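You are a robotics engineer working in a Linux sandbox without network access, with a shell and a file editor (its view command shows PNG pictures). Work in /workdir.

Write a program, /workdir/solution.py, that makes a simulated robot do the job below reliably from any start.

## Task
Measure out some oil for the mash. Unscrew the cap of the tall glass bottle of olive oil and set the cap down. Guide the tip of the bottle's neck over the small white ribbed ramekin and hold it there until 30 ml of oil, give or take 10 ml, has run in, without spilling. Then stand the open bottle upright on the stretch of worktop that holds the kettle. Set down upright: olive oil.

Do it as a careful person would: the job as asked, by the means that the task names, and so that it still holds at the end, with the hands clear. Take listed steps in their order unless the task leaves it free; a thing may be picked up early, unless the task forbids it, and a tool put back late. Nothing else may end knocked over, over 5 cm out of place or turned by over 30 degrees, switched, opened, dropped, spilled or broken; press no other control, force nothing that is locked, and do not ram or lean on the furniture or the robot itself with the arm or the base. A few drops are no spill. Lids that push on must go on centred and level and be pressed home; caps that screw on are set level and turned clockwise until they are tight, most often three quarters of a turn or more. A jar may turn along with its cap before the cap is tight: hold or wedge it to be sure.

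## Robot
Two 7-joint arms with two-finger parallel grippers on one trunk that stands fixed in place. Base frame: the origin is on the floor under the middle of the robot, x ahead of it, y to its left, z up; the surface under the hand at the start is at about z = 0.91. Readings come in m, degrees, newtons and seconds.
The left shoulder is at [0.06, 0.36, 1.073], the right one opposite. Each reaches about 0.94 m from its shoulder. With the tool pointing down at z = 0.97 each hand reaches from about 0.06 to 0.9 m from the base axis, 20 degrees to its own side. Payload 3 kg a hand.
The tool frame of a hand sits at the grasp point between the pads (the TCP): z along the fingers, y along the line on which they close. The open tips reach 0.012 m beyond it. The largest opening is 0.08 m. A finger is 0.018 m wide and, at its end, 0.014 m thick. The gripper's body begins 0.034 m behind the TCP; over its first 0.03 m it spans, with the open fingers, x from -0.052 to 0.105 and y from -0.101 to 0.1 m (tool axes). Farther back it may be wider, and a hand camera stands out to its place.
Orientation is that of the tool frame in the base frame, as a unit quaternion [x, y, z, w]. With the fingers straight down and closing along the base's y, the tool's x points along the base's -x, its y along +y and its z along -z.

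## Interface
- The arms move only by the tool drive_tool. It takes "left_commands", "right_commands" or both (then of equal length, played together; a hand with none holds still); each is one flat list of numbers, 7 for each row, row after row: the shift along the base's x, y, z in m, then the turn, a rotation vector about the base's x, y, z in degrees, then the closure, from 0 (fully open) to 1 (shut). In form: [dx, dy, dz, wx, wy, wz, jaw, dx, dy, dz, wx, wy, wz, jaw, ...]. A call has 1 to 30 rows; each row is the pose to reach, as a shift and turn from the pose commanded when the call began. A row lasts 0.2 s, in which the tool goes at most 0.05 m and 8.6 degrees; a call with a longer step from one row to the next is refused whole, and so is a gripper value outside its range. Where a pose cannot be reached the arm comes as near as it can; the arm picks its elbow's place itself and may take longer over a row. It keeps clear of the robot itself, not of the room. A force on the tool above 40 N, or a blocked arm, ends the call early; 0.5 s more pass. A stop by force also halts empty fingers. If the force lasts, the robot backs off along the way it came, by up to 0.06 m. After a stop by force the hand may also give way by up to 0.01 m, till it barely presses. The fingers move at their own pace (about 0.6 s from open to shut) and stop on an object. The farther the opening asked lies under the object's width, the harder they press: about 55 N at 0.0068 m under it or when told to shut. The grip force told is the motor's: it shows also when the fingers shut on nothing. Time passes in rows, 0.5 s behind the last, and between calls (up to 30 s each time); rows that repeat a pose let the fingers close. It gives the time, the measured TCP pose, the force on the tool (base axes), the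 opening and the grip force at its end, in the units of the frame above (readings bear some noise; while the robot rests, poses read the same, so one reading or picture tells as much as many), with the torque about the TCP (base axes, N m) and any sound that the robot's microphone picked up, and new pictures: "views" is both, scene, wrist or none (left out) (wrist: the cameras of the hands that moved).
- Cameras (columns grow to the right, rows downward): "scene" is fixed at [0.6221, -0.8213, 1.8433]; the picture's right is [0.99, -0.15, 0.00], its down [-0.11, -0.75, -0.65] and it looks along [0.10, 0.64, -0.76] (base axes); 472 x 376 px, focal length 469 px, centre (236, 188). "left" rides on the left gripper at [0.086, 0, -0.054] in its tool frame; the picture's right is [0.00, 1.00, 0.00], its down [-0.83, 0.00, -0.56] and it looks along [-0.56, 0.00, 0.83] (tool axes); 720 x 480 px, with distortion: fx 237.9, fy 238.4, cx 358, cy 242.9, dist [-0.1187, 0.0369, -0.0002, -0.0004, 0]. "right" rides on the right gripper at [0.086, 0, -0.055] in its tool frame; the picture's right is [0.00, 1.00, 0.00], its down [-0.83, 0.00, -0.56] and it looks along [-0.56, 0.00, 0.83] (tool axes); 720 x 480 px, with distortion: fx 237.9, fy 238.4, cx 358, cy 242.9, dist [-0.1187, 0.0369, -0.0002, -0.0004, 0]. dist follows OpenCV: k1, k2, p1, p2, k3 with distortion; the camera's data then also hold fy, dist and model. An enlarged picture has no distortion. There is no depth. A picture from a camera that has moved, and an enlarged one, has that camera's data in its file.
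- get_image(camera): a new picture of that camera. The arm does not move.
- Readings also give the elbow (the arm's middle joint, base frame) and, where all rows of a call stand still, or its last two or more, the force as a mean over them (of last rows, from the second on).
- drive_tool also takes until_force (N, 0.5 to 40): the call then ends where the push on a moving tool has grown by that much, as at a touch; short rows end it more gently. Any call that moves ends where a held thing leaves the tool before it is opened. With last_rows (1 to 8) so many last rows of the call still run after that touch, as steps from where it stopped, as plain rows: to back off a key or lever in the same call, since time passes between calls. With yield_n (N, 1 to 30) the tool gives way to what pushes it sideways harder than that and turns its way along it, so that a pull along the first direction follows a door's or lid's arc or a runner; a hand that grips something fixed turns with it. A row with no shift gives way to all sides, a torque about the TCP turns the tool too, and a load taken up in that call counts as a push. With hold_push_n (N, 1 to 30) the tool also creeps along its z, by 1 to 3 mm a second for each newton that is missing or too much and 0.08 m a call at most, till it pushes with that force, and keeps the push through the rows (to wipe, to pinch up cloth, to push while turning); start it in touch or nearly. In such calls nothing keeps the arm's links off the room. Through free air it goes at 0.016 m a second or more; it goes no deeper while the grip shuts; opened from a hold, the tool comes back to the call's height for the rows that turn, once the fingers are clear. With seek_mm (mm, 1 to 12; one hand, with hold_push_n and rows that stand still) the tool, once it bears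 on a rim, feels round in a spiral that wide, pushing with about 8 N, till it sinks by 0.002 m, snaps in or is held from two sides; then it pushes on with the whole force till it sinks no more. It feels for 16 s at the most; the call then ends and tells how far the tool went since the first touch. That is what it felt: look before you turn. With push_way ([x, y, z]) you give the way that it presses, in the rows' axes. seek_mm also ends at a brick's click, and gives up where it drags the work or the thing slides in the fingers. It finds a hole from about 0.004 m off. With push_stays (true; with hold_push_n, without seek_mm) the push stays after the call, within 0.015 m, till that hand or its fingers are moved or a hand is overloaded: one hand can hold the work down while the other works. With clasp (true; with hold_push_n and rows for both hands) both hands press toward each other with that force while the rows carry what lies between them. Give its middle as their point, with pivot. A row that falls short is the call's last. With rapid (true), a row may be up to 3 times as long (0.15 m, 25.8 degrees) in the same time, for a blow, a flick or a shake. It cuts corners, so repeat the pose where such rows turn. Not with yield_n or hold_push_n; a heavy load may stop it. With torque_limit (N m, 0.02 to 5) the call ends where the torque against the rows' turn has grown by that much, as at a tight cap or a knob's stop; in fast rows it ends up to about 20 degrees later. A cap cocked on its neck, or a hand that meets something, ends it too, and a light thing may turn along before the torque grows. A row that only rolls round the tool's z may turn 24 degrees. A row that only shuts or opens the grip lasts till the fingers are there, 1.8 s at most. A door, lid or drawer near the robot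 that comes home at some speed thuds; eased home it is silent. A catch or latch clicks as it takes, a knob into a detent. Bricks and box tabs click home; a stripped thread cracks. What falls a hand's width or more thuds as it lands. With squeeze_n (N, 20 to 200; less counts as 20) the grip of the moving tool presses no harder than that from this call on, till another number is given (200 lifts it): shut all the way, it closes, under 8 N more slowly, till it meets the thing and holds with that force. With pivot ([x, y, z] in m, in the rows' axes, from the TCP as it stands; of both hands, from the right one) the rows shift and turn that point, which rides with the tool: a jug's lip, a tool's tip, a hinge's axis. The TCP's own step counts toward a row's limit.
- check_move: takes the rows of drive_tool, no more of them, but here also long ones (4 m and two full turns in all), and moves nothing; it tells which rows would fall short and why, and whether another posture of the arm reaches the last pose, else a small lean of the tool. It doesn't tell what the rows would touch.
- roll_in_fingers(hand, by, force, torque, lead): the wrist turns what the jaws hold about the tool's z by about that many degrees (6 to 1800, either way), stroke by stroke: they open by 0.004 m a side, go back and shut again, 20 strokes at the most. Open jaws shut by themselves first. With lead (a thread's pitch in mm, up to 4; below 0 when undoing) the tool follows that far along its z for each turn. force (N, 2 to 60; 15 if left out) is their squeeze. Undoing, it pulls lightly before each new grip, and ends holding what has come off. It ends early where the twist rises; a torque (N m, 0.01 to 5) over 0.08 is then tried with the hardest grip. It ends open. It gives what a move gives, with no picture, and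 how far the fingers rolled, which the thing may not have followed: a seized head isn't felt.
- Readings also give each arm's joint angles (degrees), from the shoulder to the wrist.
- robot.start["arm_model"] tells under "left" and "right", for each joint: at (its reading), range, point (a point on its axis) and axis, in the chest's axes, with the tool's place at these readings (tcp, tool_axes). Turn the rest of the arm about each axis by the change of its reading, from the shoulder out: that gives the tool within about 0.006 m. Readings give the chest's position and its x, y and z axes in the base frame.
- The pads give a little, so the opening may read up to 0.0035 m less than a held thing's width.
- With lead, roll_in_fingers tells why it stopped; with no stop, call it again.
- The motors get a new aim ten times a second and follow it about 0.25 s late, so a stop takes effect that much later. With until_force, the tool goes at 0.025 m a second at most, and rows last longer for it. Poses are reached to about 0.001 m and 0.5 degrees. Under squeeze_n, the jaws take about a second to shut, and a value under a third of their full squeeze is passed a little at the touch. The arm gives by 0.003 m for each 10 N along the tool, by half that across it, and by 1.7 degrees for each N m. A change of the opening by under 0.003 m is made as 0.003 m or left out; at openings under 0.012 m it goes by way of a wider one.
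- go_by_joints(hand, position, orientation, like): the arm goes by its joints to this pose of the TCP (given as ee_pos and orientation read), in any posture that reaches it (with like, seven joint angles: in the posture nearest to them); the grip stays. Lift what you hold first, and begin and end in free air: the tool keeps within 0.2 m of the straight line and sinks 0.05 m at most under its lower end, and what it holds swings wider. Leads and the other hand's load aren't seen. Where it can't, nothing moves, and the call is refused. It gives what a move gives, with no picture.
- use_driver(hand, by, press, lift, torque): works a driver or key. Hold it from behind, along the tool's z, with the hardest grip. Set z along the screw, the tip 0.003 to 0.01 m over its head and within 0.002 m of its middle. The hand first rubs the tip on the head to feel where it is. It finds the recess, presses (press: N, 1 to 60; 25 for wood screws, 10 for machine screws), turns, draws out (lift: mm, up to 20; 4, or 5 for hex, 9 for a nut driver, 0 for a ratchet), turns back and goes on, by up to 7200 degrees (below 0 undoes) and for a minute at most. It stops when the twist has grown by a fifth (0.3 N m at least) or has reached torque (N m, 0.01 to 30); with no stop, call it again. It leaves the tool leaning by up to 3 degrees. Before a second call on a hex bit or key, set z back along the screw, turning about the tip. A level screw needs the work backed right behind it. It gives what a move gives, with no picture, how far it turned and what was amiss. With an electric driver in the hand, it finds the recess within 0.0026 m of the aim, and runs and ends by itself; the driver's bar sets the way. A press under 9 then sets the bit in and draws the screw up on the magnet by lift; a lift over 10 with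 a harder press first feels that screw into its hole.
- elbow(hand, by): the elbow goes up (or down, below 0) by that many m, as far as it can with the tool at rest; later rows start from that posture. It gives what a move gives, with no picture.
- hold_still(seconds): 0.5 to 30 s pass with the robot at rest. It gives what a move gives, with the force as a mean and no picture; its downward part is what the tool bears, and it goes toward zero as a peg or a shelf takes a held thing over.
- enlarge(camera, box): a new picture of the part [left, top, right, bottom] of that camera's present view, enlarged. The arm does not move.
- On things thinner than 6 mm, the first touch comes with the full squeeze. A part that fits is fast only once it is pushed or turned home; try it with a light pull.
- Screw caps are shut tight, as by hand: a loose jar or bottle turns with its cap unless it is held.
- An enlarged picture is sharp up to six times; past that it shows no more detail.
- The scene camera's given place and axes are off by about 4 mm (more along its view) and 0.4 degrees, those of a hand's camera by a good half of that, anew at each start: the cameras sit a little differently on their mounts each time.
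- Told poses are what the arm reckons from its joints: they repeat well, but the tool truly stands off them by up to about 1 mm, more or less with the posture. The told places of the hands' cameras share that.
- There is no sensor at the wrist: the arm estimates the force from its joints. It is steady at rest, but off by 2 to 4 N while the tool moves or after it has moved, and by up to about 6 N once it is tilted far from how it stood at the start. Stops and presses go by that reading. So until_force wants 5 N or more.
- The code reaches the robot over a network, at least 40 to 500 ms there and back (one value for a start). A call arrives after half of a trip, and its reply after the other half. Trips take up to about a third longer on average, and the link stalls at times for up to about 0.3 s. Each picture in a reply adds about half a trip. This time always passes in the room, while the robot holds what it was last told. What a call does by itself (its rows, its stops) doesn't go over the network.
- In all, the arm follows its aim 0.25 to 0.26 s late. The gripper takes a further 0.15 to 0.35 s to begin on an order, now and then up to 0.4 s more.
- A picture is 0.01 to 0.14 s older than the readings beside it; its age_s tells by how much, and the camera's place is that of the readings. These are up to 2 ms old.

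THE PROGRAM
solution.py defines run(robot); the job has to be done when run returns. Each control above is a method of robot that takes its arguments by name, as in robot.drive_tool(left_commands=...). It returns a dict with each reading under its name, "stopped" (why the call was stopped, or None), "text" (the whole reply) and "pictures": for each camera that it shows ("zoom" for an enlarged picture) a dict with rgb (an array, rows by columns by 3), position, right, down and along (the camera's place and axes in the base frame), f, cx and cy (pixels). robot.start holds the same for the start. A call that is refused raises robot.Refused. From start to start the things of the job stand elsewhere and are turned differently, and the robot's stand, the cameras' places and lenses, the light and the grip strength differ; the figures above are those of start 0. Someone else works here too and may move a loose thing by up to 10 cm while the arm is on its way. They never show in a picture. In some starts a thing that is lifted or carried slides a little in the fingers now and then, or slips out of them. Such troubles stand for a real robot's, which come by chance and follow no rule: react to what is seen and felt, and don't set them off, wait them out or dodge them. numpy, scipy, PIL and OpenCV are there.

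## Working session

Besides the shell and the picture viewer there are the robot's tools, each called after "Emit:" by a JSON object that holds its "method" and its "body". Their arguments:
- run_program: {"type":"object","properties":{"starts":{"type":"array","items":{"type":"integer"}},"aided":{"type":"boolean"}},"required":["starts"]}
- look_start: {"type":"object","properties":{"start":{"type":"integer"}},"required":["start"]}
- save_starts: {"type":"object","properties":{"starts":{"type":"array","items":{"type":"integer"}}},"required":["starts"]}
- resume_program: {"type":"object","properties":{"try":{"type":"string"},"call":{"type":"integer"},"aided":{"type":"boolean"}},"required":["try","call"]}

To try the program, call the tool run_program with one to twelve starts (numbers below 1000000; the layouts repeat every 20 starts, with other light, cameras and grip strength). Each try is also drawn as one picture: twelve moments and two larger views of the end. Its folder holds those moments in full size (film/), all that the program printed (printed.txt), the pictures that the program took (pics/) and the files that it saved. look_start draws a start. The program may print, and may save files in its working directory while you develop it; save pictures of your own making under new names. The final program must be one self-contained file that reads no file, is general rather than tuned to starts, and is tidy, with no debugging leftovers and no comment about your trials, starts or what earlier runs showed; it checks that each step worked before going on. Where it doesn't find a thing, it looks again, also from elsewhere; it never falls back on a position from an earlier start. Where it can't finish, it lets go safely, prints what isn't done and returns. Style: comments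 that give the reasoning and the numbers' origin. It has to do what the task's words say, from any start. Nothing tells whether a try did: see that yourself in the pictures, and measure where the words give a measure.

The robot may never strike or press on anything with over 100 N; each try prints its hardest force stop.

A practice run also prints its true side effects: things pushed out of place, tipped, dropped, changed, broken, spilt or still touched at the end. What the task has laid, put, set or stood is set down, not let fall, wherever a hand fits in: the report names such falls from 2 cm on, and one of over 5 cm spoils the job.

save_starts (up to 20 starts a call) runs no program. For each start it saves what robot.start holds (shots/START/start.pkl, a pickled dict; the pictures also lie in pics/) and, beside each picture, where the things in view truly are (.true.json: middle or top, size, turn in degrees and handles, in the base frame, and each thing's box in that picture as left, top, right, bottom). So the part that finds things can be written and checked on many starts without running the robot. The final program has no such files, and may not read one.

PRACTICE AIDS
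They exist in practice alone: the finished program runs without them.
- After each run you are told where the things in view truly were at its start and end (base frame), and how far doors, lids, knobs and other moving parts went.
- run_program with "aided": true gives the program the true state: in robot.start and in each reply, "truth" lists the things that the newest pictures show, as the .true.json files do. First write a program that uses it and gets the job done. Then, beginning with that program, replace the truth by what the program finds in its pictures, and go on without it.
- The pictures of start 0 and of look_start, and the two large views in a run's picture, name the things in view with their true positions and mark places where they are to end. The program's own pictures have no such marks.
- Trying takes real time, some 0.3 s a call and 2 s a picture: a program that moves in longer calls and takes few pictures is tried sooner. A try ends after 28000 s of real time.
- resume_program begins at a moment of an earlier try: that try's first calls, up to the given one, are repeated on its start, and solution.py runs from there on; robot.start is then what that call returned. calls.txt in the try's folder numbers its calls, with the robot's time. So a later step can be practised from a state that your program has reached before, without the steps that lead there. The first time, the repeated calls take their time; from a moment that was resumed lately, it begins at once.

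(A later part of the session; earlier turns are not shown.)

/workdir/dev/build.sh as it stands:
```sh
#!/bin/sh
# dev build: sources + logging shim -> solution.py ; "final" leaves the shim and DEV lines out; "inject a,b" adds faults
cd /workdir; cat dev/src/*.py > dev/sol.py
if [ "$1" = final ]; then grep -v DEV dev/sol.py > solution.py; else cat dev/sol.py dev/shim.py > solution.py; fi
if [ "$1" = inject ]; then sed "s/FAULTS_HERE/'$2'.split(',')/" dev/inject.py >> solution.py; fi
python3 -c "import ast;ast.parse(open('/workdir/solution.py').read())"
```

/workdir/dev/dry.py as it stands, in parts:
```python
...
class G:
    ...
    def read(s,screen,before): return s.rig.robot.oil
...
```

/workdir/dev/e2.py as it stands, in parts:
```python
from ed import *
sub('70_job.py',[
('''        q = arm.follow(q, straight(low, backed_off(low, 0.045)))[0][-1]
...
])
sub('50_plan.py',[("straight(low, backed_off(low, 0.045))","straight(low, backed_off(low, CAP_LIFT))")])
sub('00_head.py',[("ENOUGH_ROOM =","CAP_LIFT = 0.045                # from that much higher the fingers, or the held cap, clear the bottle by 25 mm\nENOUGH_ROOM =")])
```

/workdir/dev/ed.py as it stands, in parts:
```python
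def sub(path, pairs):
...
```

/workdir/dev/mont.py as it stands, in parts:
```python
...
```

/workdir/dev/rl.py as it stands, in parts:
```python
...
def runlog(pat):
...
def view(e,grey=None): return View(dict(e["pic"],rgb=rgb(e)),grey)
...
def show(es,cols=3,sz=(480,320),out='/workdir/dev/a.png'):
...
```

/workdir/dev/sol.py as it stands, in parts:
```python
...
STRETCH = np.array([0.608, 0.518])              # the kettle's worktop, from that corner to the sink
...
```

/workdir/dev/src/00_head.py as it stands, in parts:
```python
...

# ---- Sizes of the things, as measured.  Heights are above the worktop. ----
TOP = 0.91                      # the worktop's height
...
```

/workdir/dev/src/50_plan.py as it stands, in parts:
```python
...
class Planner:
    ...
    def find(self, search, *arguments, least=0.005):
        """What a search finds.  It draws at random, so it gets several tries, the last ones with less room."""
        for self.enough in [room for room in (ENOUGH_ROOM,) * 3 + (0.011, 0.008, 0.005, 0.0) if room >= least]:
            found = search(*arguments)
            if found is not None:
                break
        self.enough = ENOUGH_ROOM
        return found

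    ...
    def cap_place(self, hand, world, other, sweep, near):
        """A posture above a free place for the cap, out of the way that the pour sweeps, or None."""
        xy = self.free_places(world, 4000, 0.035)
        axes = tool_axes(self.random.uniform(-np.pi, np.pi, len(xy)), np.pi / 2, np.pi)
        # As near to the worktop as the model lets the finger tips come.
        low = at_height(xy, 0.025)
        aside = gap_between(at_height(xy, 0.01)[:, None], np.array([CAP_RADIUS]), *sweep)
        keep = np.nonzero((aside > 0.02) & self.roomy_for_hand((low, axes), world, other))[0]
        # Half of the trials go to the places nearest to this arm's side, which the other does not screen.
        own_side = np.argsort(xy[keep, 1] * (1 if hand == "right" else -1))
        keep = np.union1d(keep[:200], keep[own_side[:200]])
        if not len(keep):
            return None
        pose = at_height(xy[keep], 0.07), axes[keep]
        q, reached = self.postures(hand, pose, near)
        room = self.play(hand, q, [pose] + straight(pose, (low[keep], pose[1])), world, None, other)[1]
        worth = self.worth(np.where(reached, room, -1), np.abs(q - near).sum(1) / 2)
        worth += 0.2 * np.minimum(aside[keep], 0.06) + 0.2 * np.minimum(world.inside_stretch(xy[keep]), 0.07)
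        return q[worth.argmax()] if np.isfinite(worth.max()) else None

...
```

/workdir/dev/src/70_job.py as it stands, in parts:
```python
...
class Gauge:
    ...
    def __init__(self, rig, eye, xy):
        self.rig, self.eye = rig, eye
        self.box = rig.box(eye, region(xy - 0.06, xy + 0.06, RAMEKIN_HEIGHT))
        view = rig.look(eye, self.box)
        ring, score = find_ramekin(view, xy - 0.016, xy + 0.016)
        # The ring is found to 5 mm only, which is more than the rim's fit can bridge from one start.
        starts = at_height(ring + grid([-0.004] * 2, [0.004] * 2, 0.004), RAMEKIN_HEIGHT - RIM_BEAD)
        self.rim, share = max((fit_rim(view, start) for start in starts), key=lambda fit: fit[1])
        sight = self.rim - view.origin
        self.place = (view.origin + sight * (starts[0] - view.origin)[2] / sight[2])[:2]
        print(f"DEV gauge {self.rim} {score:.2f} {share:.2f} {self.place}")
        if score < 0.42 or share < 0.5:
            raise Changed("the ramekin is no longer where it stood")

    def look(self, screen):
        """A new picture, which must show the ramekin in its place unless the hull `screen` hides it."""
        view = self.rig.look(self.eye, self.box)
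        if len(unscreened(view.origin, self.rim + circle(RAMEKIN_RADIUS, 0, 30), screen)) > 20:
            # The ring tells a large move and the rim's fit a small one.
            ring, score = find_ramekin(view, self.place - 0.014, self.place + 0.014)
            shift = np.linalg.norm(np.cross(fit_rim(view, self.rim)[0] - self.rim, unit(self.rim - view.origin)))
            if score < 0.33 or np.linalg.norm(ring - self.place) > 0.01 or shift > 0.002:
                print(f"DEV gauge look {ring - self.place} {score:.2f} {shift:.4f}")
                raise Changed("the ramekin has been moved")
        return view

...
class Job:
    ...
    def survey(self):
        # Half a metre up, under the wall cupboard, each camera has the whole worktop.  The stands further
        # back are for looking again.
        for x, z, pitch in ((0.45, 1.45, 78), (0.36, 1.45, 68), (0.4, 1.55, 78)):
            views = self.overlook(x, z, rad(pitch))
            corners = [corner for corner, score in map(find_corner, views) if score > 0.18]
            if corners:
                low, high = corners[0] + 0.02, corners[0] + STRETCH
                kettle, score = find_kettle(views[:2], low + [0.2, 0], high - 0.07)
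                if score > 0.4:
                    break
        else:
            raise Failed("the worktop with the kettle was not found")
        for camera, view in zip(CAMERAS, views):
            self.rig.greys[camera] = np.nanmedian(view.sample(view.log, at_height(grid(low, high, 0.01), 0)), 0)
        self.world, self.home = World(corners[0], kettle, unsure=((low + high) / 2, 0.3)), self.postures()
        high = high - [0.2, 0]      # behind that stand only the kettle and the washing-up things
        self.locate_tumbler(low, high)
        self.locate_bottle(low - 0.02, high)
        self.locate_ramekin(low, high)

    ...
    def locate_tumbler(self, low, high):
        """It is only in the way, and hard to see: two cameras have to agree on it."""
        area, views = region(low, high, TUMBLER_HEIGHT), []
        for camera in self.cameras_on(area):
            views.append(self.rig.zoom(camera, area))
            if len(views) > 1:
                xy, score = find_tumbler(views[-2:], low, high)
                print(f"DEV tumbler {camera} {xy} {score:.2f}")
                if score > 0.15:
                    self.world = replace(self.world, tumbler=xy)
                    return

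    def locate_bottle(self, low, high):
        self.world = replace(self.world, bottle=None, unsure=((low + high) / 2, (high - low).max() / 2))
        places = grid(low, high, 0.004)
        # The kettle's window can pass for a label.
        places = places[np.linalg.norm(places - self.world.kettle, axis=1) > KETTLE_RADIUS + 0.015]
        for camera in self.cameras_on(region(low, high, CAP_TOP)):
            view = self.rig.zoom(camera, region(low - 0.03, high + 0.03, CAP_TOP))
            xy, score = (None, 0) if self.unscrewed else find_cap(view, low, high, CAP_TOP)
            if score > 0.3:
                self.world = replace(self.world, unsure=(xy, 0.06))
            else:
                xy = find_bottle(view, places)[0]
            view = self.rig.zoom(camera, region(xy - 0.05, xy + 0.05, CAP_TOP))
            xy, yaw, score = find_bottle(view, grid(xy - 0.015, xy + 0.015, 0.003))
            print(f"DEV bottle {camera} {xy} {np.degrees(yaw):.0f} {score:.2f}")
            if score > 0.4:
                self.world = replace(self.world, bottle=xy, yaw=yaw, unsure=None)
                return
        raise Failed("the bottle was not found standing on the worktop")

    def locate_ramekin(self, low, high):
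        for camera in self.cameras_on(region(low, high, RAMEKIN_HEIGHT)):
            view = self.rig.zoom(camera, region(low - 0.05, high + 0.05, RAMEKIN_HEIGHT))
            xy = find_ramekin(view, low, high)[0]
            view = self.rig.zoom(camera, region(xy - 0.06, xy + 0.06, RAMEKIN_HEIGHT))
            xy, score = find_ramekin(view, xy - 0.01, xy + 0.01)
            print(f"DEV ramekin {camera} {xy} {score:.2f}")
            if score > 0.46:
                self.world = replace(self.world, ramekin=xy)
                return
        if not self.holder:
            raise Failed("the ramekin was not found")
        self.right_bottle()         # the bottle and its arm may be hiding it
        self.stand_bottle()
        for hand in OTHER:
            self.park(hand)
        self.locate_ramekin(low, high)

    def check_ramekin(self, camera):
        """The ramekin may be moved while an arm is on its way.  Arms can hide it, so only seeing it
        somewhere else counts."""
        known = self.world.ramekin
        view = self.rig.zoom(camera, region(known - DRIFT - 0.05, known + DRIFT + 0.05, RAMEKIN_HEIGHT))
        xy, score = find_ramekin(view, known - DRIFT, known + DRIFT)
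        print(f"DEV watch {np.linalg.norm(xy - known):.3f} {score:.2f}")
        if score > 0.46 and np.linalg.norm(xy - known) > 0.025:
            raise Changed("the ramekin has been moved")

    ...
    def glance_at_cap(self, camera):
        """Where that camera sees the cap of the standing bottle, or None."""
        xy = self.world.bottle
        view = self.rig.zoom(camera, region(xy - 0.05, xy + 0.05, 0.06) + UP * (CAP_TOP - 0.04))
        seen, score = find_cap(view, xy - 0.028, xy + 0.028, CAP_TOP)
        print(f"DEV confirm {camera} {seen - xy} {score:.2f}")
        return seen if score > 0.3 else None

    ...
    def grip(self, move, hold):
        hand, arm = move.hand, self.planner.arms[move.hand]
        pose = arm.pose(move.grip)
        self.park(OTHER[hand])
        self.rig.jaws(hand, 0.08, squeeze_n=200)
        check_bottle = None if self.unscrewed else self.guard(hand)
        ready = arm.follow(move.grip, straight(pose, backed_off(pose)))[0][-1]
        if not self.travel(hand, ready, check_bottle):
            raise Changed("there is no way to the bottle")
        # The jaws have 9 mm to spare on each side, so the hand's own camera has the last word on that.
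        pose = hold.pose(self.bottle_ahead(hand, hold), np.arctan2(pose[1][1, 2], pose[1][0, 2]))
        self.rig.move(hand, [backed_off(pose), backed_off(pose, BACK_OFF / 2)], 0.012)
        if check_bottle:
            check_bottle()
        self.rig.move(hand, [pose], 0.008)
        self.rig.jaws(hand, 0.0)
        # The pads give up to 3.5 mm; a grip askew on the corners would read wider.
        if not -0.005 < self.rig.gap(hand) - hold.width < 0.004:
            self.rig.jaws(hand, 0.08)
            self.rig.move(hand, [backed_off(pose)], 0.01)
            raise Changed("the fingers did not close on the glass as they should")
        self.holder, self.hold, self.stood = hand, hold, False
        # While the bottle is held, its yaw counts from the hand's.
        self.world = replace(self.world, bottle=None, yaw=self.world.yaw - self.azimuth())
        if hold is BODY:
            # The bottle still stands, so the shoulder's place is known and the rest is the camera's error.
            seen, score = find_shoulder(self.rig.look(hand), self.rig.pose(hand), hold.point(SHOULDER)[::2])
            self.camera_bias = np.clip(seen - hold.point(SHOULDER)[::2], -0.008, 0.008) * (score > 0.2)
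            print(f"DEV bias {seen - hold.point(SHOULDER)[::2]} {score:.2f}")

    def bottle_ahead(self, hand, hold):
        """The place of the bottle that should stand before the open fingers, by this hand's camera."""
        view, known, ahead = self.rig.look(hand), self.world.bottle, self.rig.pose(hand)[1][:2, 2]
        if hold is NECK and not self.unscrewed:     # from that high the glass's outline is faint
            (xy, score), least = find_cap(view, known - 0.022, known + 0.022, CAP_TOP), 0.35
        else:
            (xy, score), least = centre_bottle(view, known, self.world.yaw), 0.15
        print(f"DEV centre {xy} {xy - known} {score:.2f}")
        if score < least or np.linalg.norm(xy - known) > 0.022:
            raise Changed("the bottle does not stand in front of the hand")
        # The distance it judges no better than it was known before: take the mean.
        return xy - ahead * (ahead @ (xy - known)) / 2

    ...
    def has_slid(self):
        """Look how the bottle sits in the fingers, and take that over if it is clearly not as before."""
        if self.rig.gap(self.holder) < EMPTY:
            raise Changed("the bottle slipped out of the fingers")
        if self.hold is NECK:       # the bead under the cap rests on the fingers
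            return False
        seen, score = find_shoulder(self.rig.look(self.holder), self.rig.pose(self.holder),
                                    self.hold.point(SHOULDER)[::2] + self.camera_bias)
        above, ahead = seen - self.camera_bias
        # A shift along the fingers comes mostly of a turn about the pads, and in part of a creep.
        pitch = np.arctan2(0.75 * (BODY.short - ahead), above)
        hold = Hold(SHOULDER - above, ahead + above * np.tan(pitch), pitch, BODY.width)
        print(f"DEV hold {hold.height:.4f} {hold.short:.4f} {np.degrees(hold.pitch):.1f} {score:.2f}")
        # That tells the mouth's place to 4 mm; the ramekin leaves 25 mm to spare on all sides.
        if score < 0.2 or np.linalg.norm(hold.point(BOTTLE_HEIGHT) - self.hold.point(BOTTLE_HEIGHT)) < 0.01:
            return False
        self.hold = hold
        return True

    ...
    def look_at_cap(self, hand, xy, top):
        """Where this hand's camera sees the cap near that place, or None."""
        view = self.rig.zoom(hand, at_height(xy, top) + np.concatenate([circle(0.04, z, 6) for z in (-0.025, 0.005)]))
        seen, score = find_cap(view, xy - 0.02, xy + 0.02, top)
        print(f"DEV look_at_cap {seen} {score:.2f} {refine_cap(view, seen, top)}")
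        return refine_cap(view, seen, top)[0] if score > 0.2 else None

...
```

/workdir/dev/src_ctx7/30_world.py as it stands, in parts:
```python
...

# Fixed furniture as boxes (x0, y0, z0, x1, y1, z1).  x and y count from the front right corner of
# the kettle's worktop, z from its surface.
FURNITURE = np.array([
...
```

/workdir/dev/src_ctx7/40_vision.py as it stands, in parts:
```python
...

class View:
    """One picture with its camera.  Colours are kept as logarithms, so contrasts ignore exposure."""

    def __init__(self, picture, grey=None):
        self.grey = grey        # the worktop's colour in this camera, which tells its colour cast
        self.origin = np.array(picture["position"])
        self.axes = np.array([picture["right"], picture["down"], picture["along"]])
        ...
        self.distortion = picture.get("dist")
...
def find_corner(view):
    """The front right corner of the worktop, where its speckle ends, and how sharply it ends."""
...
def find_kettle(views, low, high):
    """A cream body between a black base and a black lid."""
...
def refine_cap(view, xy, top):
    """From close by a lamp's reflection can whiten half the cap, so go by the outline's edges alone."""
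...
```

```bash
cd /workdir/dev; cat > thr.py <<'E'
import re,glob,numpy as np
def nums(s): return [float(x) for x in re.findall(r'-?\d+\.?\d*(?:e-?\d+)?',s)]
B=[];R=[]
for d in sorted(glob.glob('/workdir/runs/02[6-9]*')+glob.glob('/workdir/runs/03*')):
    try: L=open(d+'/log.txt').read().split('\n')
    except OSError: continue
    true={}
    for l in L:
        if l.startswith('      TRUE'): true[l.split('TRUE ')[1].split(' (')[0]]=np.array(nums(l[l.index('('):]))
        elif l.startswith('DEV bottle') and 'olive oil bottle' in true:
            v=nums(l); t=true['olive oil bottle']; B.append((v[-1],1e3*np.hypot(*(v[:2]-t[:2])),abs((v[2]-t[3]+45)%90-45),d[-11:],l.split()[2]))
        elif l.startswith('DEV ramekin') and 'ramekin' in true:
            v=nums(l); t=true['ramekin']; R.append((v[-1],1e3*np.hypot(*(v[:2]-t[:2])),0,d[-11:],l.split()[2]))
for name,X in (('bottle',B),('ramekin',R)):
    for lo,hi in ((0,.2),(.2,.3),(.3,.4),(.4,.46),(.46,.55),(.55,.7),(.7,2)):
        x=np.array([e[:3] for e in X if lo<e[0]<=hi])
        if len(x): print(name,lo,hi,len(x),'err mm',np.percentile(x[:,1],[50,90,100]).round(),'yaw',np.percentile(x[:,2],[50,90,100]).round(), 'wrong(>20mm)',(x[:,1]>20).sum())
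print([e for e in B if e[0]>.4 and (e[1]>10 or e[2]>6)])
E
python3 thr.py; sed -n 1,34p src/20_arm.py; sed -n 51,106p src/20_arm.py
```

```text
bottle 0 0.2 50 err mm [ 20.  20. 262.] yaw [27. 36. 45.] wrong(>20mm) 5
bottle 0.2 0.3 26 err mm [ 20. 124. 360.] yaw [22. 30. 33.] wrong(>20mm) 9
bottle 0.3 0.4 11 err mm [  7.  17. 360.] yaw [ 1. 26. 28.] wrong(>20mm) 1
bottle 0.4 0.46 13 err mm [ 5.  9. 10.] yaw [1. 1. 8.] wrong(>20mm) 0
bottle 0.46 0.55 8 err mm [5. 8. 9.] yaw [0. 1. 1.] wrong(>20mm) 0
bottle 0.55 0.7 20 err mm [ 7. 11. 15.] yaw [1. 1. 7.] wrong(>20mm) 0
bottle 0.7 2 120 err mm [ 3.  6. 11.] yaw [1. 1. 2.] wrong(>20mm) 0
ramekin 0.2 0.3 2 err mm [6. 9. 9.] yaw [0. 0. 0.] wrong(>20mm) 0
ramekin 0.3 0.4 14 err mm [ 48.  99. 412.] yaw [0. 0. 0.] wrong(>20mm) 9
ramekin 0.4 0.46 3 err mm [6. 6. 6.] yaw [0. 0. 0.] wrong(>20mm) 0
ramekin 0.46 0.55 34 err mm [6. 7. 9.] yaw [0. 0. 0.] wrong(>20mm) 0
ramekin 0.55 0.7 33 err mm [2. 3. 6.] yaw [0. 0. 0.] wrong(>20mm) 0
ramekin 0.7 2 112 err mm [ 3.  7. 11.] yaw [0. 0. 0.] wrong(>20mm) 0
[(0.6, np.float64(11.371895180663582), np.float64(1.0), '027_start13', 'right'), (0.58, np.float64(10.816653826391978), np.float64(1.0), '028_start13', 'right'), (0.43, np.float64(3.041381265149109), np.float64(8.0), '031_start33', 'scene'), (0.59, np.float64(14.615402833996754), np.float64(7.0), '031_start33', 'scene'), (1.0, np.float64(11.388590782006286), np.float64(0.0), '031_start34', 'scene')]


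# =================================================================================================
# The arms: kinematics and a hull of balls
# =================================================================================================

# Balls (x, y, z, radius) in the tool frame: open fingers, palm, camera on its bracket, flange.
HAND_BALLS = np.array(
    [(0, y, z, r) for y in (-0.047, 0.047) for z, r in ((0.001, 0.011), (-0.022, 0.014))]
    + [(0, y, z, 0.026) for y in (-0.077, -0.04, 0, 0.04, 0.077) for z in (-0.058, -0.08)]
    + [(-0.028, 0, -0.062, 0.025), (0.05, 0, -0.085, 0.025), (0.088, 0, -0.066, 0.03)]
    + [(0, -0.06, -0.122, 0.03), (0, 0.06, -0.122, 0.03), (0, 0, -0.125, 0.047),
       (0, 0, -0.175, 0.05), (0, 0, -0.22, 0.05), (0, 0, -0.265, 0.048)])
# The forearm as balls (back from the wrist, out along joint 6, radius): it passes the wrist on one side.
FOREARM_BALLS = np.array([(0, 0, 0.055), (0, 0.075, 0.055), (0.07, 0.085, 0.04), (0.13, 0.075, 0.04),
                          (0.19, 0.035, 0.055), (0.24, 0, 0.06), (0.3, 0, 0.06), (0.35, 0, 0.06)])
CAMERA_PLACE = np.array([0.086, 0.0, -0.054])
CAMERA_AXES = np.array([[0.0, 1.0, 0.0], [-0.83, 0.0, -0.56], [-0.56, 0.0, 0.83]])   # right, down, along


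def place(balls, position, axes):
    """Centres in the base frame of balls that ride with the tool."""
    return position[..., None, :] + balls[:, :3] @ np.swapaxes(axes, -1, -2)


class Arm:
    """One arm, from robot.start["arm_model"].  All methods work on many postures at once."""

    RADII = np.concatenate([HAND_BALLS[:, 3], FOREARM_BALLS[:, 2], np.full(10, 0.063)])
    HAND = slice(0, 17)                 # balls ahead of the flange ...
    FAR_FROM_HAND = slice(-15, None)    # ... and those of the same arm that they can run into
    BEHIND_HAND = slice(len(HAND_BALLS), None)
    FROM_ELBOW = slice(0, -8)

    def chain(self, q):
        """TCP, tool axes, and a point on and the direction of each joint's axis."""
        angle = (q - self.zero)[..., None, None]
        turns = np.eye(3) + np.sin(angle) * self.skew + (1 - np.cos(angle)) * (self.skew @ self.skew)
        turn, shift = np.broadcast_to(np.eye(3), q.shape[:-1] + (3, 3)), 0.0
        points, axes = [], []
        for j in range(7):
            points.append(turn @ self.points[j] + shift)
            axes.append(turn @ self.axes[j])
            turn = turn @ turns[..., j, :, :]
            shift = points[-1] - turn @ self.points[j]
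        return turn @ self.tcp + shift, turn @ self.tool, np.stack(points, -2), np.stack(axes, -2)

    def pose(self, q):
        return self.chain(q)[:2]

    def balls(self, q):
        tcp, tool, points, axes = self.chain(q)
        shoulder, upper, elbow, wrist = (points[..., [j], :] for j in (1, 2, 3, 4))
        forearm = axes[..., [4], :]
        forearm = forearm * np.sign(((wrist - elbow) * forearm).sum(-1, keepdims=True))
        sides = np.array([[-1.0], [1.0]])
        return np.concatenate([
            place(HAND_BALLS, tcp, tool),
            wrist - FOREARM_BALLS[:, [0]] * forearm + FOREARM_BALLS[:, [1]] * self.mirror * axes[..., [5], :],
            elbow + 0.05 * sides * axes[..., [3], :],
            shoulder + (upper - shoulder) * np.array([[0.85], [0.6], [0.35]]),
            shoulder + 0.07 * sides * axes[..., [1], :],
            shoulder - UP * np.array([[0.1], [0.18], [0.26]])], -2)

    def apart(self, q, other):
        """How far apart two postures have the hand, forearm or elbow."""
        return np.linalg.norm(self.balls(q) - self.balls(other), axis=-1)[self.FROM_ELBOW].max()

    def room_in_joints(self, q):
        return np.minimum(q - self.low, self.high - q).min(-1)

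    def step(self, q, position, axes, damping):
        """The least joint motion towards a pose, which is how the controller moves, and the miss."""
        tcp, tool, points, joint_axes = self.chain(q)
        lever = 0.3   # metres that one radian counts for
        miss = np.concatenate([position - tcp, lever * turn_between(tool, axes)], -1)
        columns = np.concatenate([np.cross(joint_axes, tcp[..., None, :] - points), lever * joint_axes], -1)
        normal = np.swapaxes(columns, -1, -2) @ columns + damping * np.eye(6)
        change = (columns @ np.linalg.solve(normal, miss[..., None]))[..., 0]
        change *= np.minimum(1, 0.4 / (np.abs(change).max(-1, keepdims=True) + 1e-9))
        return change, np.linalg.norm(miss, axis=-1)

    def solve(self, position, axes, seeds):
        """Postures at the poses, one from each seed, and which of them got there."""
        q, edge = seeds, rad(12)
        for _ in range(40):
            change, miss = self.step(q, position, axes, 3e-4)
            q = np.clip(q + change, self.low + edge, self.high - edge)
        return q, miss < 3e-4
```

```bash
cd /workdir/dev; python3 - <<'E'
import re,glob,numpy as np
exec(open('thr.py').read().split('for name,X')[0])
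print(sorted([(e[0],round(e[1]),e[3]) for e in B if e[1]>22])[-4:]); print(sorted([(e[0],round(e[1])) for e in R if e[1]>20])[-4:])
def nums(s): return [float(x) for x in re.findall(r'-?\d+\.?\d*(?:e-?\d+)?',s)]
S={}
for d in glob.glob('/workdir/runs/03*'):
    try: L=open(d+'/log.txt').read().split('\n')
    except OSError: continue
    for l in L:
        for k,i in (('confirm',-1),('centre',-1),('look_at_cap',2),('hold',-1),('tumbler',-1),('loose cap',-1),('gauge [',3)):
            if l.startswith('DEV '+k): S.setdefault(k,[]).append(nums(l)[i])
for k,v in S.items(): print(k,len(v),np.percentile(v,[0,1,5,50,100]).round(2))
E
cat > lint.py <<'E'
import ast,sys,re
src=open('/workdir/solution.py').read(); tree=ast.parse(src)
for i,l in enumerate(src.split('\n'),1):
    if len(l)>120: print('long',i,len(l))
    if l!=l.rstrip(): print('trailing',i)
loads={n.id for n in ast.walk(tree) if isinstance(n,ast.Name) and isinstance(n.ctx,ast.Load)}|{n.attr for n in ast.walk(tree) if isinstance(n,ast.Attribute) and isinstance(n.ctx,ast.Load)}
for n in ast.walk(tree):
    if isinstance(n,(ast.FunctionDef,ast.ClassDef)) and n.name not in loads and not n.name.startswith('__'): print('unused def',n.name)
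    if isinstance(n,(ast.Import,ast.ImportFrom)):
        for a in n.names:
            if (a.asname or a.name) not in loads: print('unused import',a.name)
    if isinstance(n,ast.Attribute) and isinstance(n.ctx,ast.Store) and n.attr not in loads: print('unused attr',n.attr)
    if isinstance(n,ast.Name) and isinstance(n.ctx,ast.Store) and n.id not in loads and n.id!='_': print('unused name',n.id,n.lineno)
    if isinstance(n,ast.FunctionDef):
        L={m.id for m in ast.walk(n) if isinstance(m,ast.Name) and isinstance(m.ctx,ast.Load)}
        for m in ast.walk(n):
            if isinstance(m,ast.Name) and isinstance(m.ctx,ast.Store) and m.id not in L and m.id!='_': print('unused local',n.name,m.id)
        for a in n.args.args:
            if a.arg not in L: print('unused arg',n.name,a.arg)
print(len(src.split('\n')),'lines'); print([w for w in re.findall(r'(?i)\b(?:trial|trials|starts?|runs?|tried|tries|DEV|debug|truth)\b.{0,25}',' '.join(re.findall(r'#.*|"""(?:.|\n)*?"""',src)))])
E
sh build.sh final; python3 lint.py
```

```text
[(0.29, 121, '033_start56'), (0.29, 157, '031_start33'), (0.29, 360, '/026_start8'), (0.32, 360, '/026_start8')]
[(0.36, 42), (0.36, 72), (0.36, 412), (0.38, 33)]
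tumbler 24 [0.41 0.43 0.48 0.76 0.95]
confirm 644 [0.   0.5  0.78 0.89 0.96]
centre 146 [0.42 0.44 0.45 0.66 0.89]
look_at_cap 112 [0.   0.   0.45 0.7  0.92]
gauge [ 47 [0.51 0.54 0.65 0.83 0.98]
hold 1023 [0.28 0.32 0.37 0.46 0.66]
loose cap 8 [0.07 0.08 0.12 0.47 0.71]
unused def run
1919 lines
['start["arm_model"].  All metho', 'run into # The controller sw', 'runs three times as fast as t', 'trials, in parts of that size t', 'run along it.', 'runs, and by as little as 0.0', 'runs yet, the bottle turns on', 'tries, the last ones with less', 'trials go to the places nearest', 'start to goal on straight line', 'start. """A new picture, which', 'starts, or goes on after a paus', 'runs, and hold until it is ti', 'runs on for about one trip. #', 'runs before 89 degrees. # it ']
```

```bash
cd /workdir/dev; cat > e3.py <<'E'
from ed import *
import re
p='/workdir/dev/src/40_vision.py'; s=open(p).read(); s=re.sub(r'\btrials\b','guesses',s); open(p,'w').write(s)
sub('50_plan.py',[("Half of the trials go to the places nearest","Half of the candidates are the places nearest"),
("so it gets several tries, the last ones with less room","so it is repeated, in the end with less room")])
sub('40_vision.py',[('''class View:
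''','''# A score is the share of a model's edges that a picture bears out.  Each limit below lies between what
# the rest of the kitchen scores and what the thing itself does in plain view, which is given beside it.
SEEN_CORNER = 0.18              # CORNER_FIG
SEEN_KETTLE = 0.4               # KETTLE_FIG
SEEN_TUMBLER = 0.15             # from 0.4
SEEN_LABEL = 0.4                # from 0.45; the kettle's window comes to 0.3
SEEN_GLASS = 0.2                # from 0.3
SEEN_CAP = 0.3                  # from 0.45
SEEN_RAMEKIN = 0.46             # from 0.5; the arms' round joints come to 0.38


class View:
''')])
sub('70_job.py',[
("if score > 0.18]","if score > SEEN_CORNER]"),
('''high - 0.07)
                if score > 0.4:''','''high - 0.07)
                if score > SEEN_KETTLE:'''),
("if score > 0.15:","if score > SEEN_TUMBLER:"),
('''            if score > 0.3:
                self.world = replace(self.world, unsure''','''            if score > SEEN_CAP:
                self.world = replace(self.world, unsure'''),
('''            if score > 0.4:
                self.world = replace(self.world, bottle=xy''','''            if score > SEEN_LABEL:
                self.world = replace(self.world, bottle=xy'''),
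("            if score > 0.46:","            if score > SEEN_RAMEKIN:"),
("if score > 0.46 and","if score > SEEN_RAMEKIN and"),
('''            if score > 0.4:
                self.world = replace(self.world, cap=xy)''','''            if score > SEEN_CAP:
                self.world = replace(self.world, cap=xy)'''),
("return seen if score > 0.3 else None","return seen if score > SEEN_CAP else None"),
("0.008, 0.008) * (score > 0.2)","0.008, 0.008) * (score > SEEN_GLASS)"),
("CAP_TOP), 0.35","CAP_TOP), SEEN_CAP"),
("self.world.yaw), 0.15","self.world.yaw), SEEN_GLASS"),
("if score < 0.2 or np","if score < SEEN_GLASS or np"),
("        return refine_cap(view, seen, top)[0] if score > 0.2 else None",
 "        # A lamp's reflection can take half of the gold, and so close there is nothing to mistake for it.\n        return refine_cap(view, seen, top)[0] if score > 0.7 * SEEN_CAP else None"),
("        if score < 0.42 or share < 0.5:","        # A little less will do here: the rim's fit is a second witness.\n        if score < 0.9 * SEEN_RAMEKIN or share < 0.5:"),
("            # The ring tells a large move and the rim's fit a small one.","            # The ring, of which a third may be hidden, tells a large move and the rim's fit a small one."),
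("if score < 0.33 or","if score < 0.7 * SEEN_RAMEKIN or"),
])
E
python3 e3.py; sh build.sh; cat > t.py <<'E'
from rl import *
C=[];K=[]
for d in sorted(glob.glob('/workdir/runs/034*')+glob.glob('/workdir/runs/032*')):
    L=runlog(d); vs=[view(e) for e in L if 'overlook' in e['who']][:2]
    c=[find_corner(v) for v in vs]; C+=[[x[1] for x in c]]; low=c[0][0]+.02; K.append(find_kettle(vs,low+[.2,0],c[0][0]+STRETCH-.07)[1])
print(np.sort(np.array(C),0).T.round(2),np.sort(K).round(2))
E
python3 t.py
```

```text
[[0.24 0.48 0.5  0.52 0.59 0.61 0.61 0.67 0.68 0.7  0.75 0.75 0.75 0.77 0.77 0.85 0.86 0.88 0.88 0.9  0.98 1.02]
 [0.06 0.07 0.09 0.14 0.15 0.15 0.16 0.2  0.21 0.21 0.22 0.26 0.27 0.28 0.29 0.3  0.31 0.32 0.32 0.39 0.4  0.41]] [0.61 0.68 0.68 0.7  0.72 0.74 0.8  0.81 0.82 0.86 0.88 0.89 0.89 0.9  0.91 0.91 0.91 0.91 0.92 0.92 0.93 0.93]
```

```bash
cd /workdir/dev; cat > t.py <<'E'
from rl import *
X=[]
for d in sorted(glob.glob('/workdir/runs/034*')+glob.glob('/workdir/runs/032*')+glob.glob('/workdir/runs/030*')+glob.glob('/workdir/runs/02[78]*')):
    try: L=runlog(d)
    except Exception: continue
    es=[e for e in L if 'overlook' in e['who']][:2]
    if len(es)<2: continue
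    yw=[t for e in L for t in e['truth'] or [] if 'right kitchen unit worktop'==t['name']][0]['top'][1]
    r=[]
    for e in es:
        c,s=find_corner(view(e)); r+=[s,*(1e3*(c-[.478,yw-.261]))]
    X.append((r,d[-11:],es))
A=np.array([x[0] for x in X]); o=np.argsort(A[:,0]); print(len(A)); print(A[o[:5]].round(2),[X[i][1] for i in o[:5]]); print('right err max',np.abs(A[:,1:3]).max(0))
bad=np.abs(A[:,4:]).max(1)>12; print('left wrong',np.sort(A[bad,3]).round(2),'left ok',np.sort(A[~bad,3]).round(2))
show(X[o[0]][2],2,(600,400))
E
python3 t.py
```

```text
22
[[   0.24   -4.     -6.      0.07   -4.    284.  ]
 [   0.48   -2.     -2.      0.06   -4.   -130.  ]
 [   0.5     0.     -4.      0.27   -4.     -4.  ]
 [   0.52    0.      4.      0.3    -4.     -2.  ]
 [   0.59    0.     -2.      0.41   -2.     -6.  ]] ['032_start73', '032_start53', '034_start54', '032_start42', '032_start41']
right err max [6. 6.]
left wrong [0.06 0.07 0.09 0.14 0.16 0.21] left ok [0.15 0.15 0.2  0.21 0.22 0.26 0.27 0.28 0.29 0.3  0.31 0.32 0.32 0.39 0.4  0.41]
```

View /workdir/dev/a.png

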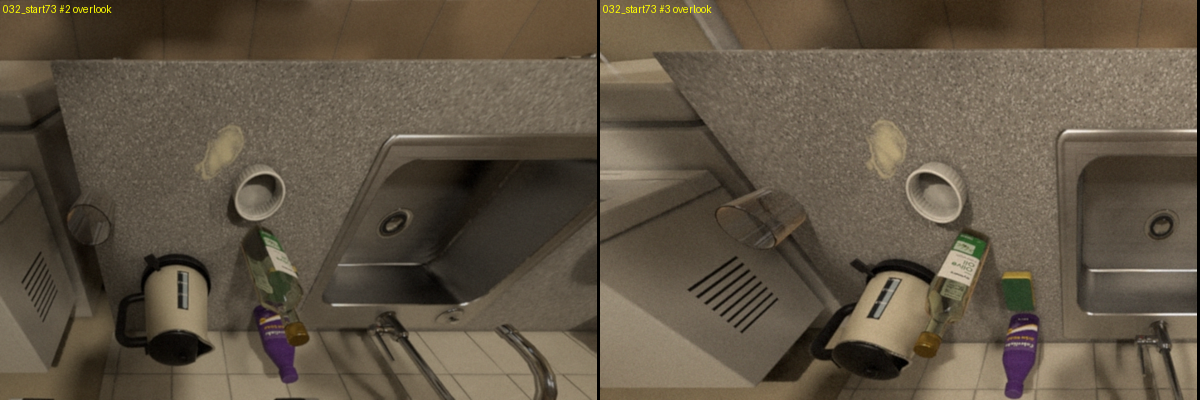

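```bash
cd /workdir/dev; cat > e4.py <<'E'
from ed import *
sub('40_vision.py',[
('''# A score is the share of a model's edges that a picture bears out.  Each limit below lies between what
# the rest of the kitchen scores and what the thing itself does in plain view, which is given beside it.
''','''# A score tells how much of a model's edges a picture bears out; 1 is about perfect.  Each limit lies
# between what the rest of the kitchen scores and what the thing does in plain view, as given beside it.
'''),
("# CORNER_FIG","# from 0.25, with the worktop's end in shade"),("# KETTLE_FIG","# from 0.6"),
("# from 0.45; the kettle's window comes to 0.3","# from 0.45; clutter comes to 0.32"),
("# from 0.5; the arms' round joints come to 0.38","# from 0.5; clutter comes to 0.38"),
])
sub('00_head.py',[("# ---- Sizes of the things, as measured.  Heights","# ---- Sizes of the things, measured in pictures and with the fingers.  Heights")])
sub('30_world.py',[("# Fixed furniture as boxes (x0, y0, z0, x1, y1, z1).  x and y count from the front right corner of\n# the kettle's worktop, z from its surface.",
"# Fixed furniture as boxes (x0, y0, z0, x1, y1, z1), triangulated from pictures and rounded outwards.\n# x and y count from the front right corner of the kettle's worktop, z from its surface.")])
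E
python3 e4.py; sh build.sh final; python3 lint.py | head -5; cd ..; n=$(grep -n "^# The job" solution.py | cut -d: -f1); sed -n "$n,+175p" solution.py
```

```text
unused def run
1932 lines
['start["arm_model"].  All metho', 'run into # The controller sw', 'runs three times as fast as t', 'run along it.', 'runs, and by as little as 0.0', 'runs yet, the bottle turns on', 'start to goal on straight line', 'start. # A little less will do', 'starts, or goes on after a paus', 'runs, and hold until it is ti', 'runs on for about one trip. #', 'runs before 89 degrees. # it ']
# The job
# =================================================================================================

CAMERAS = ("right", "left", "scene")    # in the order of trust: the right hand is nearest to the worktop
EMPTY = 0.015                   # fingers that read less than this hold nothing
FIRST_TILT, LAST_TILT = 80.0, 104.0     # degrees: the shoulder holds the oil back at first, and nothing at last


def region(low, high, height):
    """Points that span a rectangle of the worktop and the air above it up to that height."""
    return np.array([at_height([x, y], z) for x in np.linspace(low[0], high[0], 3)
                     for y in np.linspace(low[1], high[1], 3) for z in (0, height)])


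class Gauge:
    """A resting hand's camera on the ramekin."""

    def __init__(self, rig, eye, xy):
        self.rig, self.eye = rig, eye
        self.box = rig.box(eye, region(xy - 0.06, xy + 0.06, RAMEKIN_HEIGHT))
        view = rig.look(eye, self.box)
        ring, score = find_ramekin(view, xy - 0.016, xy + 0.016)
        # The ring is found to 5 mm only, which is more than the rim's fit can bridge from one start.
        starts = at_height(ring + grid([-0.004] * 2, [0.004] * 2, 0.004), RAMEKIN_HEIGHT - RIM_BEAD)
        self.rim, share = max((fit_rim(view, start) for start in starts), key=lambda fit: fit[1])
        sight = self.rim - view.origin
        self.place = (view.origin + sight * (starts[0] - view.origin)[2] / sight[2])[:2]
        # A little less will do here: the rim's fit is a second witness.
        if score < 0.9 * SEEN_RAMEKIN or share < 0.5:
            raise Changed("the ramekin is no longer where it stood")

    def look(self, screen):
        """A new picture, which must show the ramekin in its place unless the hull `screen` hides it."""
        view = self.rig.look(self.eye, self.box)
        if len(unscreened(view.origin, self.rim + circle(RAMEKIN_RADIUS, 0, 30), screen)) > 20:
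            # The ring, of which a third may be hidden, tells a large move and the rim's fit a small one.
            ring, score = find_ramekin(view, self.place - 0.014, self.place + 0.014)
            shift = np.linalg.norm(np.cross(fit_rim(view, self.rim)[0] - self.rim, unit(self.rim - view.origin)))
            if score < 0.7 * SEEN_RAMEKIN or np.linalg.norm(ring - self.place) > 0.01 or shift > 0.002:
                raise Changed("the ramekin has been moved")
        return view

    def read(self, screen, before):
        """The millilitres in the ramekin.  Oil does not vanish, but its colour may fade out of sight."""
        oil = read_oil(self.look(screen), self.rim, screen)
        if oil is None:
            raise Changed("the hand hides the oil")
        return oil if oil > before / 2 else before


class Job:
    def __init__(self, robot):
        self.rig, self.planner = Rig(robot), Planner(robot.start)
        self.world = self.home = None
        self.holder = self.hold = None      # the hand that has the bottle, and its Hold
        self.camera_bias = None             # how far off that hand's camera sees the bottle's shoulder
        self.cap_hand = None
        self.oil, self.regrips = 0.0, 0
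        self.next_tilt = FIRST_TILT         # where metering starts, or goes on after a pause
        self.unscrewed = self.cap_down = self.poured = self.stood = False

    def open_steps(self):
        steps = {"unscrewing the cap": self.unscrewed, "setting the cap down": self.cap_down,
                 f"measuring the oil ({self.oil:.0f} ml so far)": self.poured, "standing the bottle": self.stood}
        return [step for step, done in steps.items() if not done]

    def do(self):
        self.survey()
        for attempt in range(25):
            try:
                if attempt:
                    self.take_stock()
                return self.carry_on()
            except Changed as change:
                print(f"Planning anew: {change}.")
        raise Failed("the scene kept changing")

    def carry_on(self):
        """Do the steps that are still open."""
        if self.cap_hand:           # before all else: the steps below count on that hand being free
            self.set_cap_down()
        if self.holder:
            self.right_bottle()
            if self.hold is NECK or self.wants_new_grip():
                self.regrips += 1
                self.stand_bottle()
        if not self.holder and not self.stood:
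            self.take_bottle()
        if not self.unscrewed:
            self.unscrew()
            self.set_cap_down()
        if not self.poured:
            self.pour()
        if self.holder:
            self.stand_bottle()

    def take_stock(self):
        """After a surprise: see what the hands still hold and where the loose things are."""
        if self.holder and self.rig.gap(self.holder) < EMPTY:
            hand, pose = self.holder, self.rig.pose(self.holder)
            self.world = replace(self.world, bottle=self.hold.foot(*pose)[:2])
            self.holder = self.hold = None
            # The bottle stands beside the shut fingers, which would knock it over if they opened here.
            self.rig.move(hand, [backed_off(pose)], 0.01)
            self.rig.jaws(hand, 0.08)
        if self.cap_hand and self.rig.gap(self.cap_hand) < EMPTY:
            print("The cap fell instead of being set down.")
            hand, self.cap_hand = self.cap_hand, None
            self.rig.jaws(hand, 0.08)
            self.locate_cap()
        if not self.holder:
            last_seen = self.world.unsure[0] if self.world.unsure else self.world.bottle
            self.locate_bottle(last_seen - DRIFT, last_seen + DRIFT)
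            self.stood = self.poured and self.world.inside_stretch(self.world.bottle) > 0.04
        self.locate_ramekin(self.world.ramekin - DRIFT, self.world.ramekin + DRIFT)

    def clear_away(self):
        """Set down whatever the hands still hold and draw them back, as far as that can be done."""
        def bottle():
            if self.holder:
                self.right_bottle()
                self.stand_bottle()

        def cap():
            if self.cap_hand:
                self.set_cap_down()

        for step in (cap, bottle, bottle, cap, lambda: self.park("left"), lambda: self.park("right")):
            try:
                step()
            except (Failed, Changed, self.rig.robot.Refused) as reason:
                print(f"While clearing away: {reason}.")

    # ---- Moving ----

    def postures(self):
        return {hand: self.rig.posture(hand) for hand in OTHER}

    def load(self, hand):
        return self.hold.balls if hand == self.holder else HELD_CAP if hand == self.cap_hand else None

    def hull(self, hand):
        return self.planner.hull(hand, self.rig.posture(hand), self.load(hand))

    def travel(self, hand, goal, check=None, reroutes=5):
        """Take a hand to a posture through free air, with a check after each hop; whether there was a way."""
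        q, arm = self.rig.posture(hand), self.planner.arms[hand]
        way = self.planner.route(hand, q, goal, self.world, self.load(hand), self.hull(OTHER[hand]))
        if way is None:
            return False
        # In hops of 45 degrees at most the arm has no other way to choose than the planned one.
        hops = [hop for start, end in zip([q] + way, way)
                for hop in np.linspace(start, end, 2 + int(np.abs(end - start).max() / rad(45)))[1:]]
        while hops:
            if check and self.stride_near_bottle(arm, q, hops[0]) > 0.08:
                hops.insert(0, (q + hops[0]) / 2)
                continue
            q = hops.pop(0)
            self.rig.hop(hand, arm, q)
            if check:
                check()
            # While joint 2 is near zero the robot trades joint 1 for joint 3, which would bend the way ahead.
            if hops and reroutes and np.abs(self.rig.posture(hand) - q).max() > rad(15):
                return self.travel(hand, goal, check, reroutes - 1)
        return True

    def stride_near_bottle(self, arm, start, end):
        """How far, between two postures, those parts of an arm go that the bottle could be moved up to."""
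        balls = arm.balls(np.linspace(start, end, 9))
        near = ((np.linalg.norm(balls[..., :2] - self.world.bottle, axis=-1) - arm.RADII < BOTTLE_HALF + DRIFT)
                & (balls[..., 2] - arm.RADII < TOP + CAP_TOP))
        return (np.linalg.norm(balls[-1] - balls[0], axis=1) * near.any(0)).max()

    def park(self, hand):
        """Take a hand back to where it overlooks the worktop; whether it has moved."""
        away = self.world and self.planner.arms[hand].apart(self.rig.posture(hand), self.home[hand]) > 0.05
```

```bash
cd /workdir; grep -c "DEV\|truth\|pickle\|open(" solution.py; cp solution.py dev/final_v1.py
```

```text
0
```

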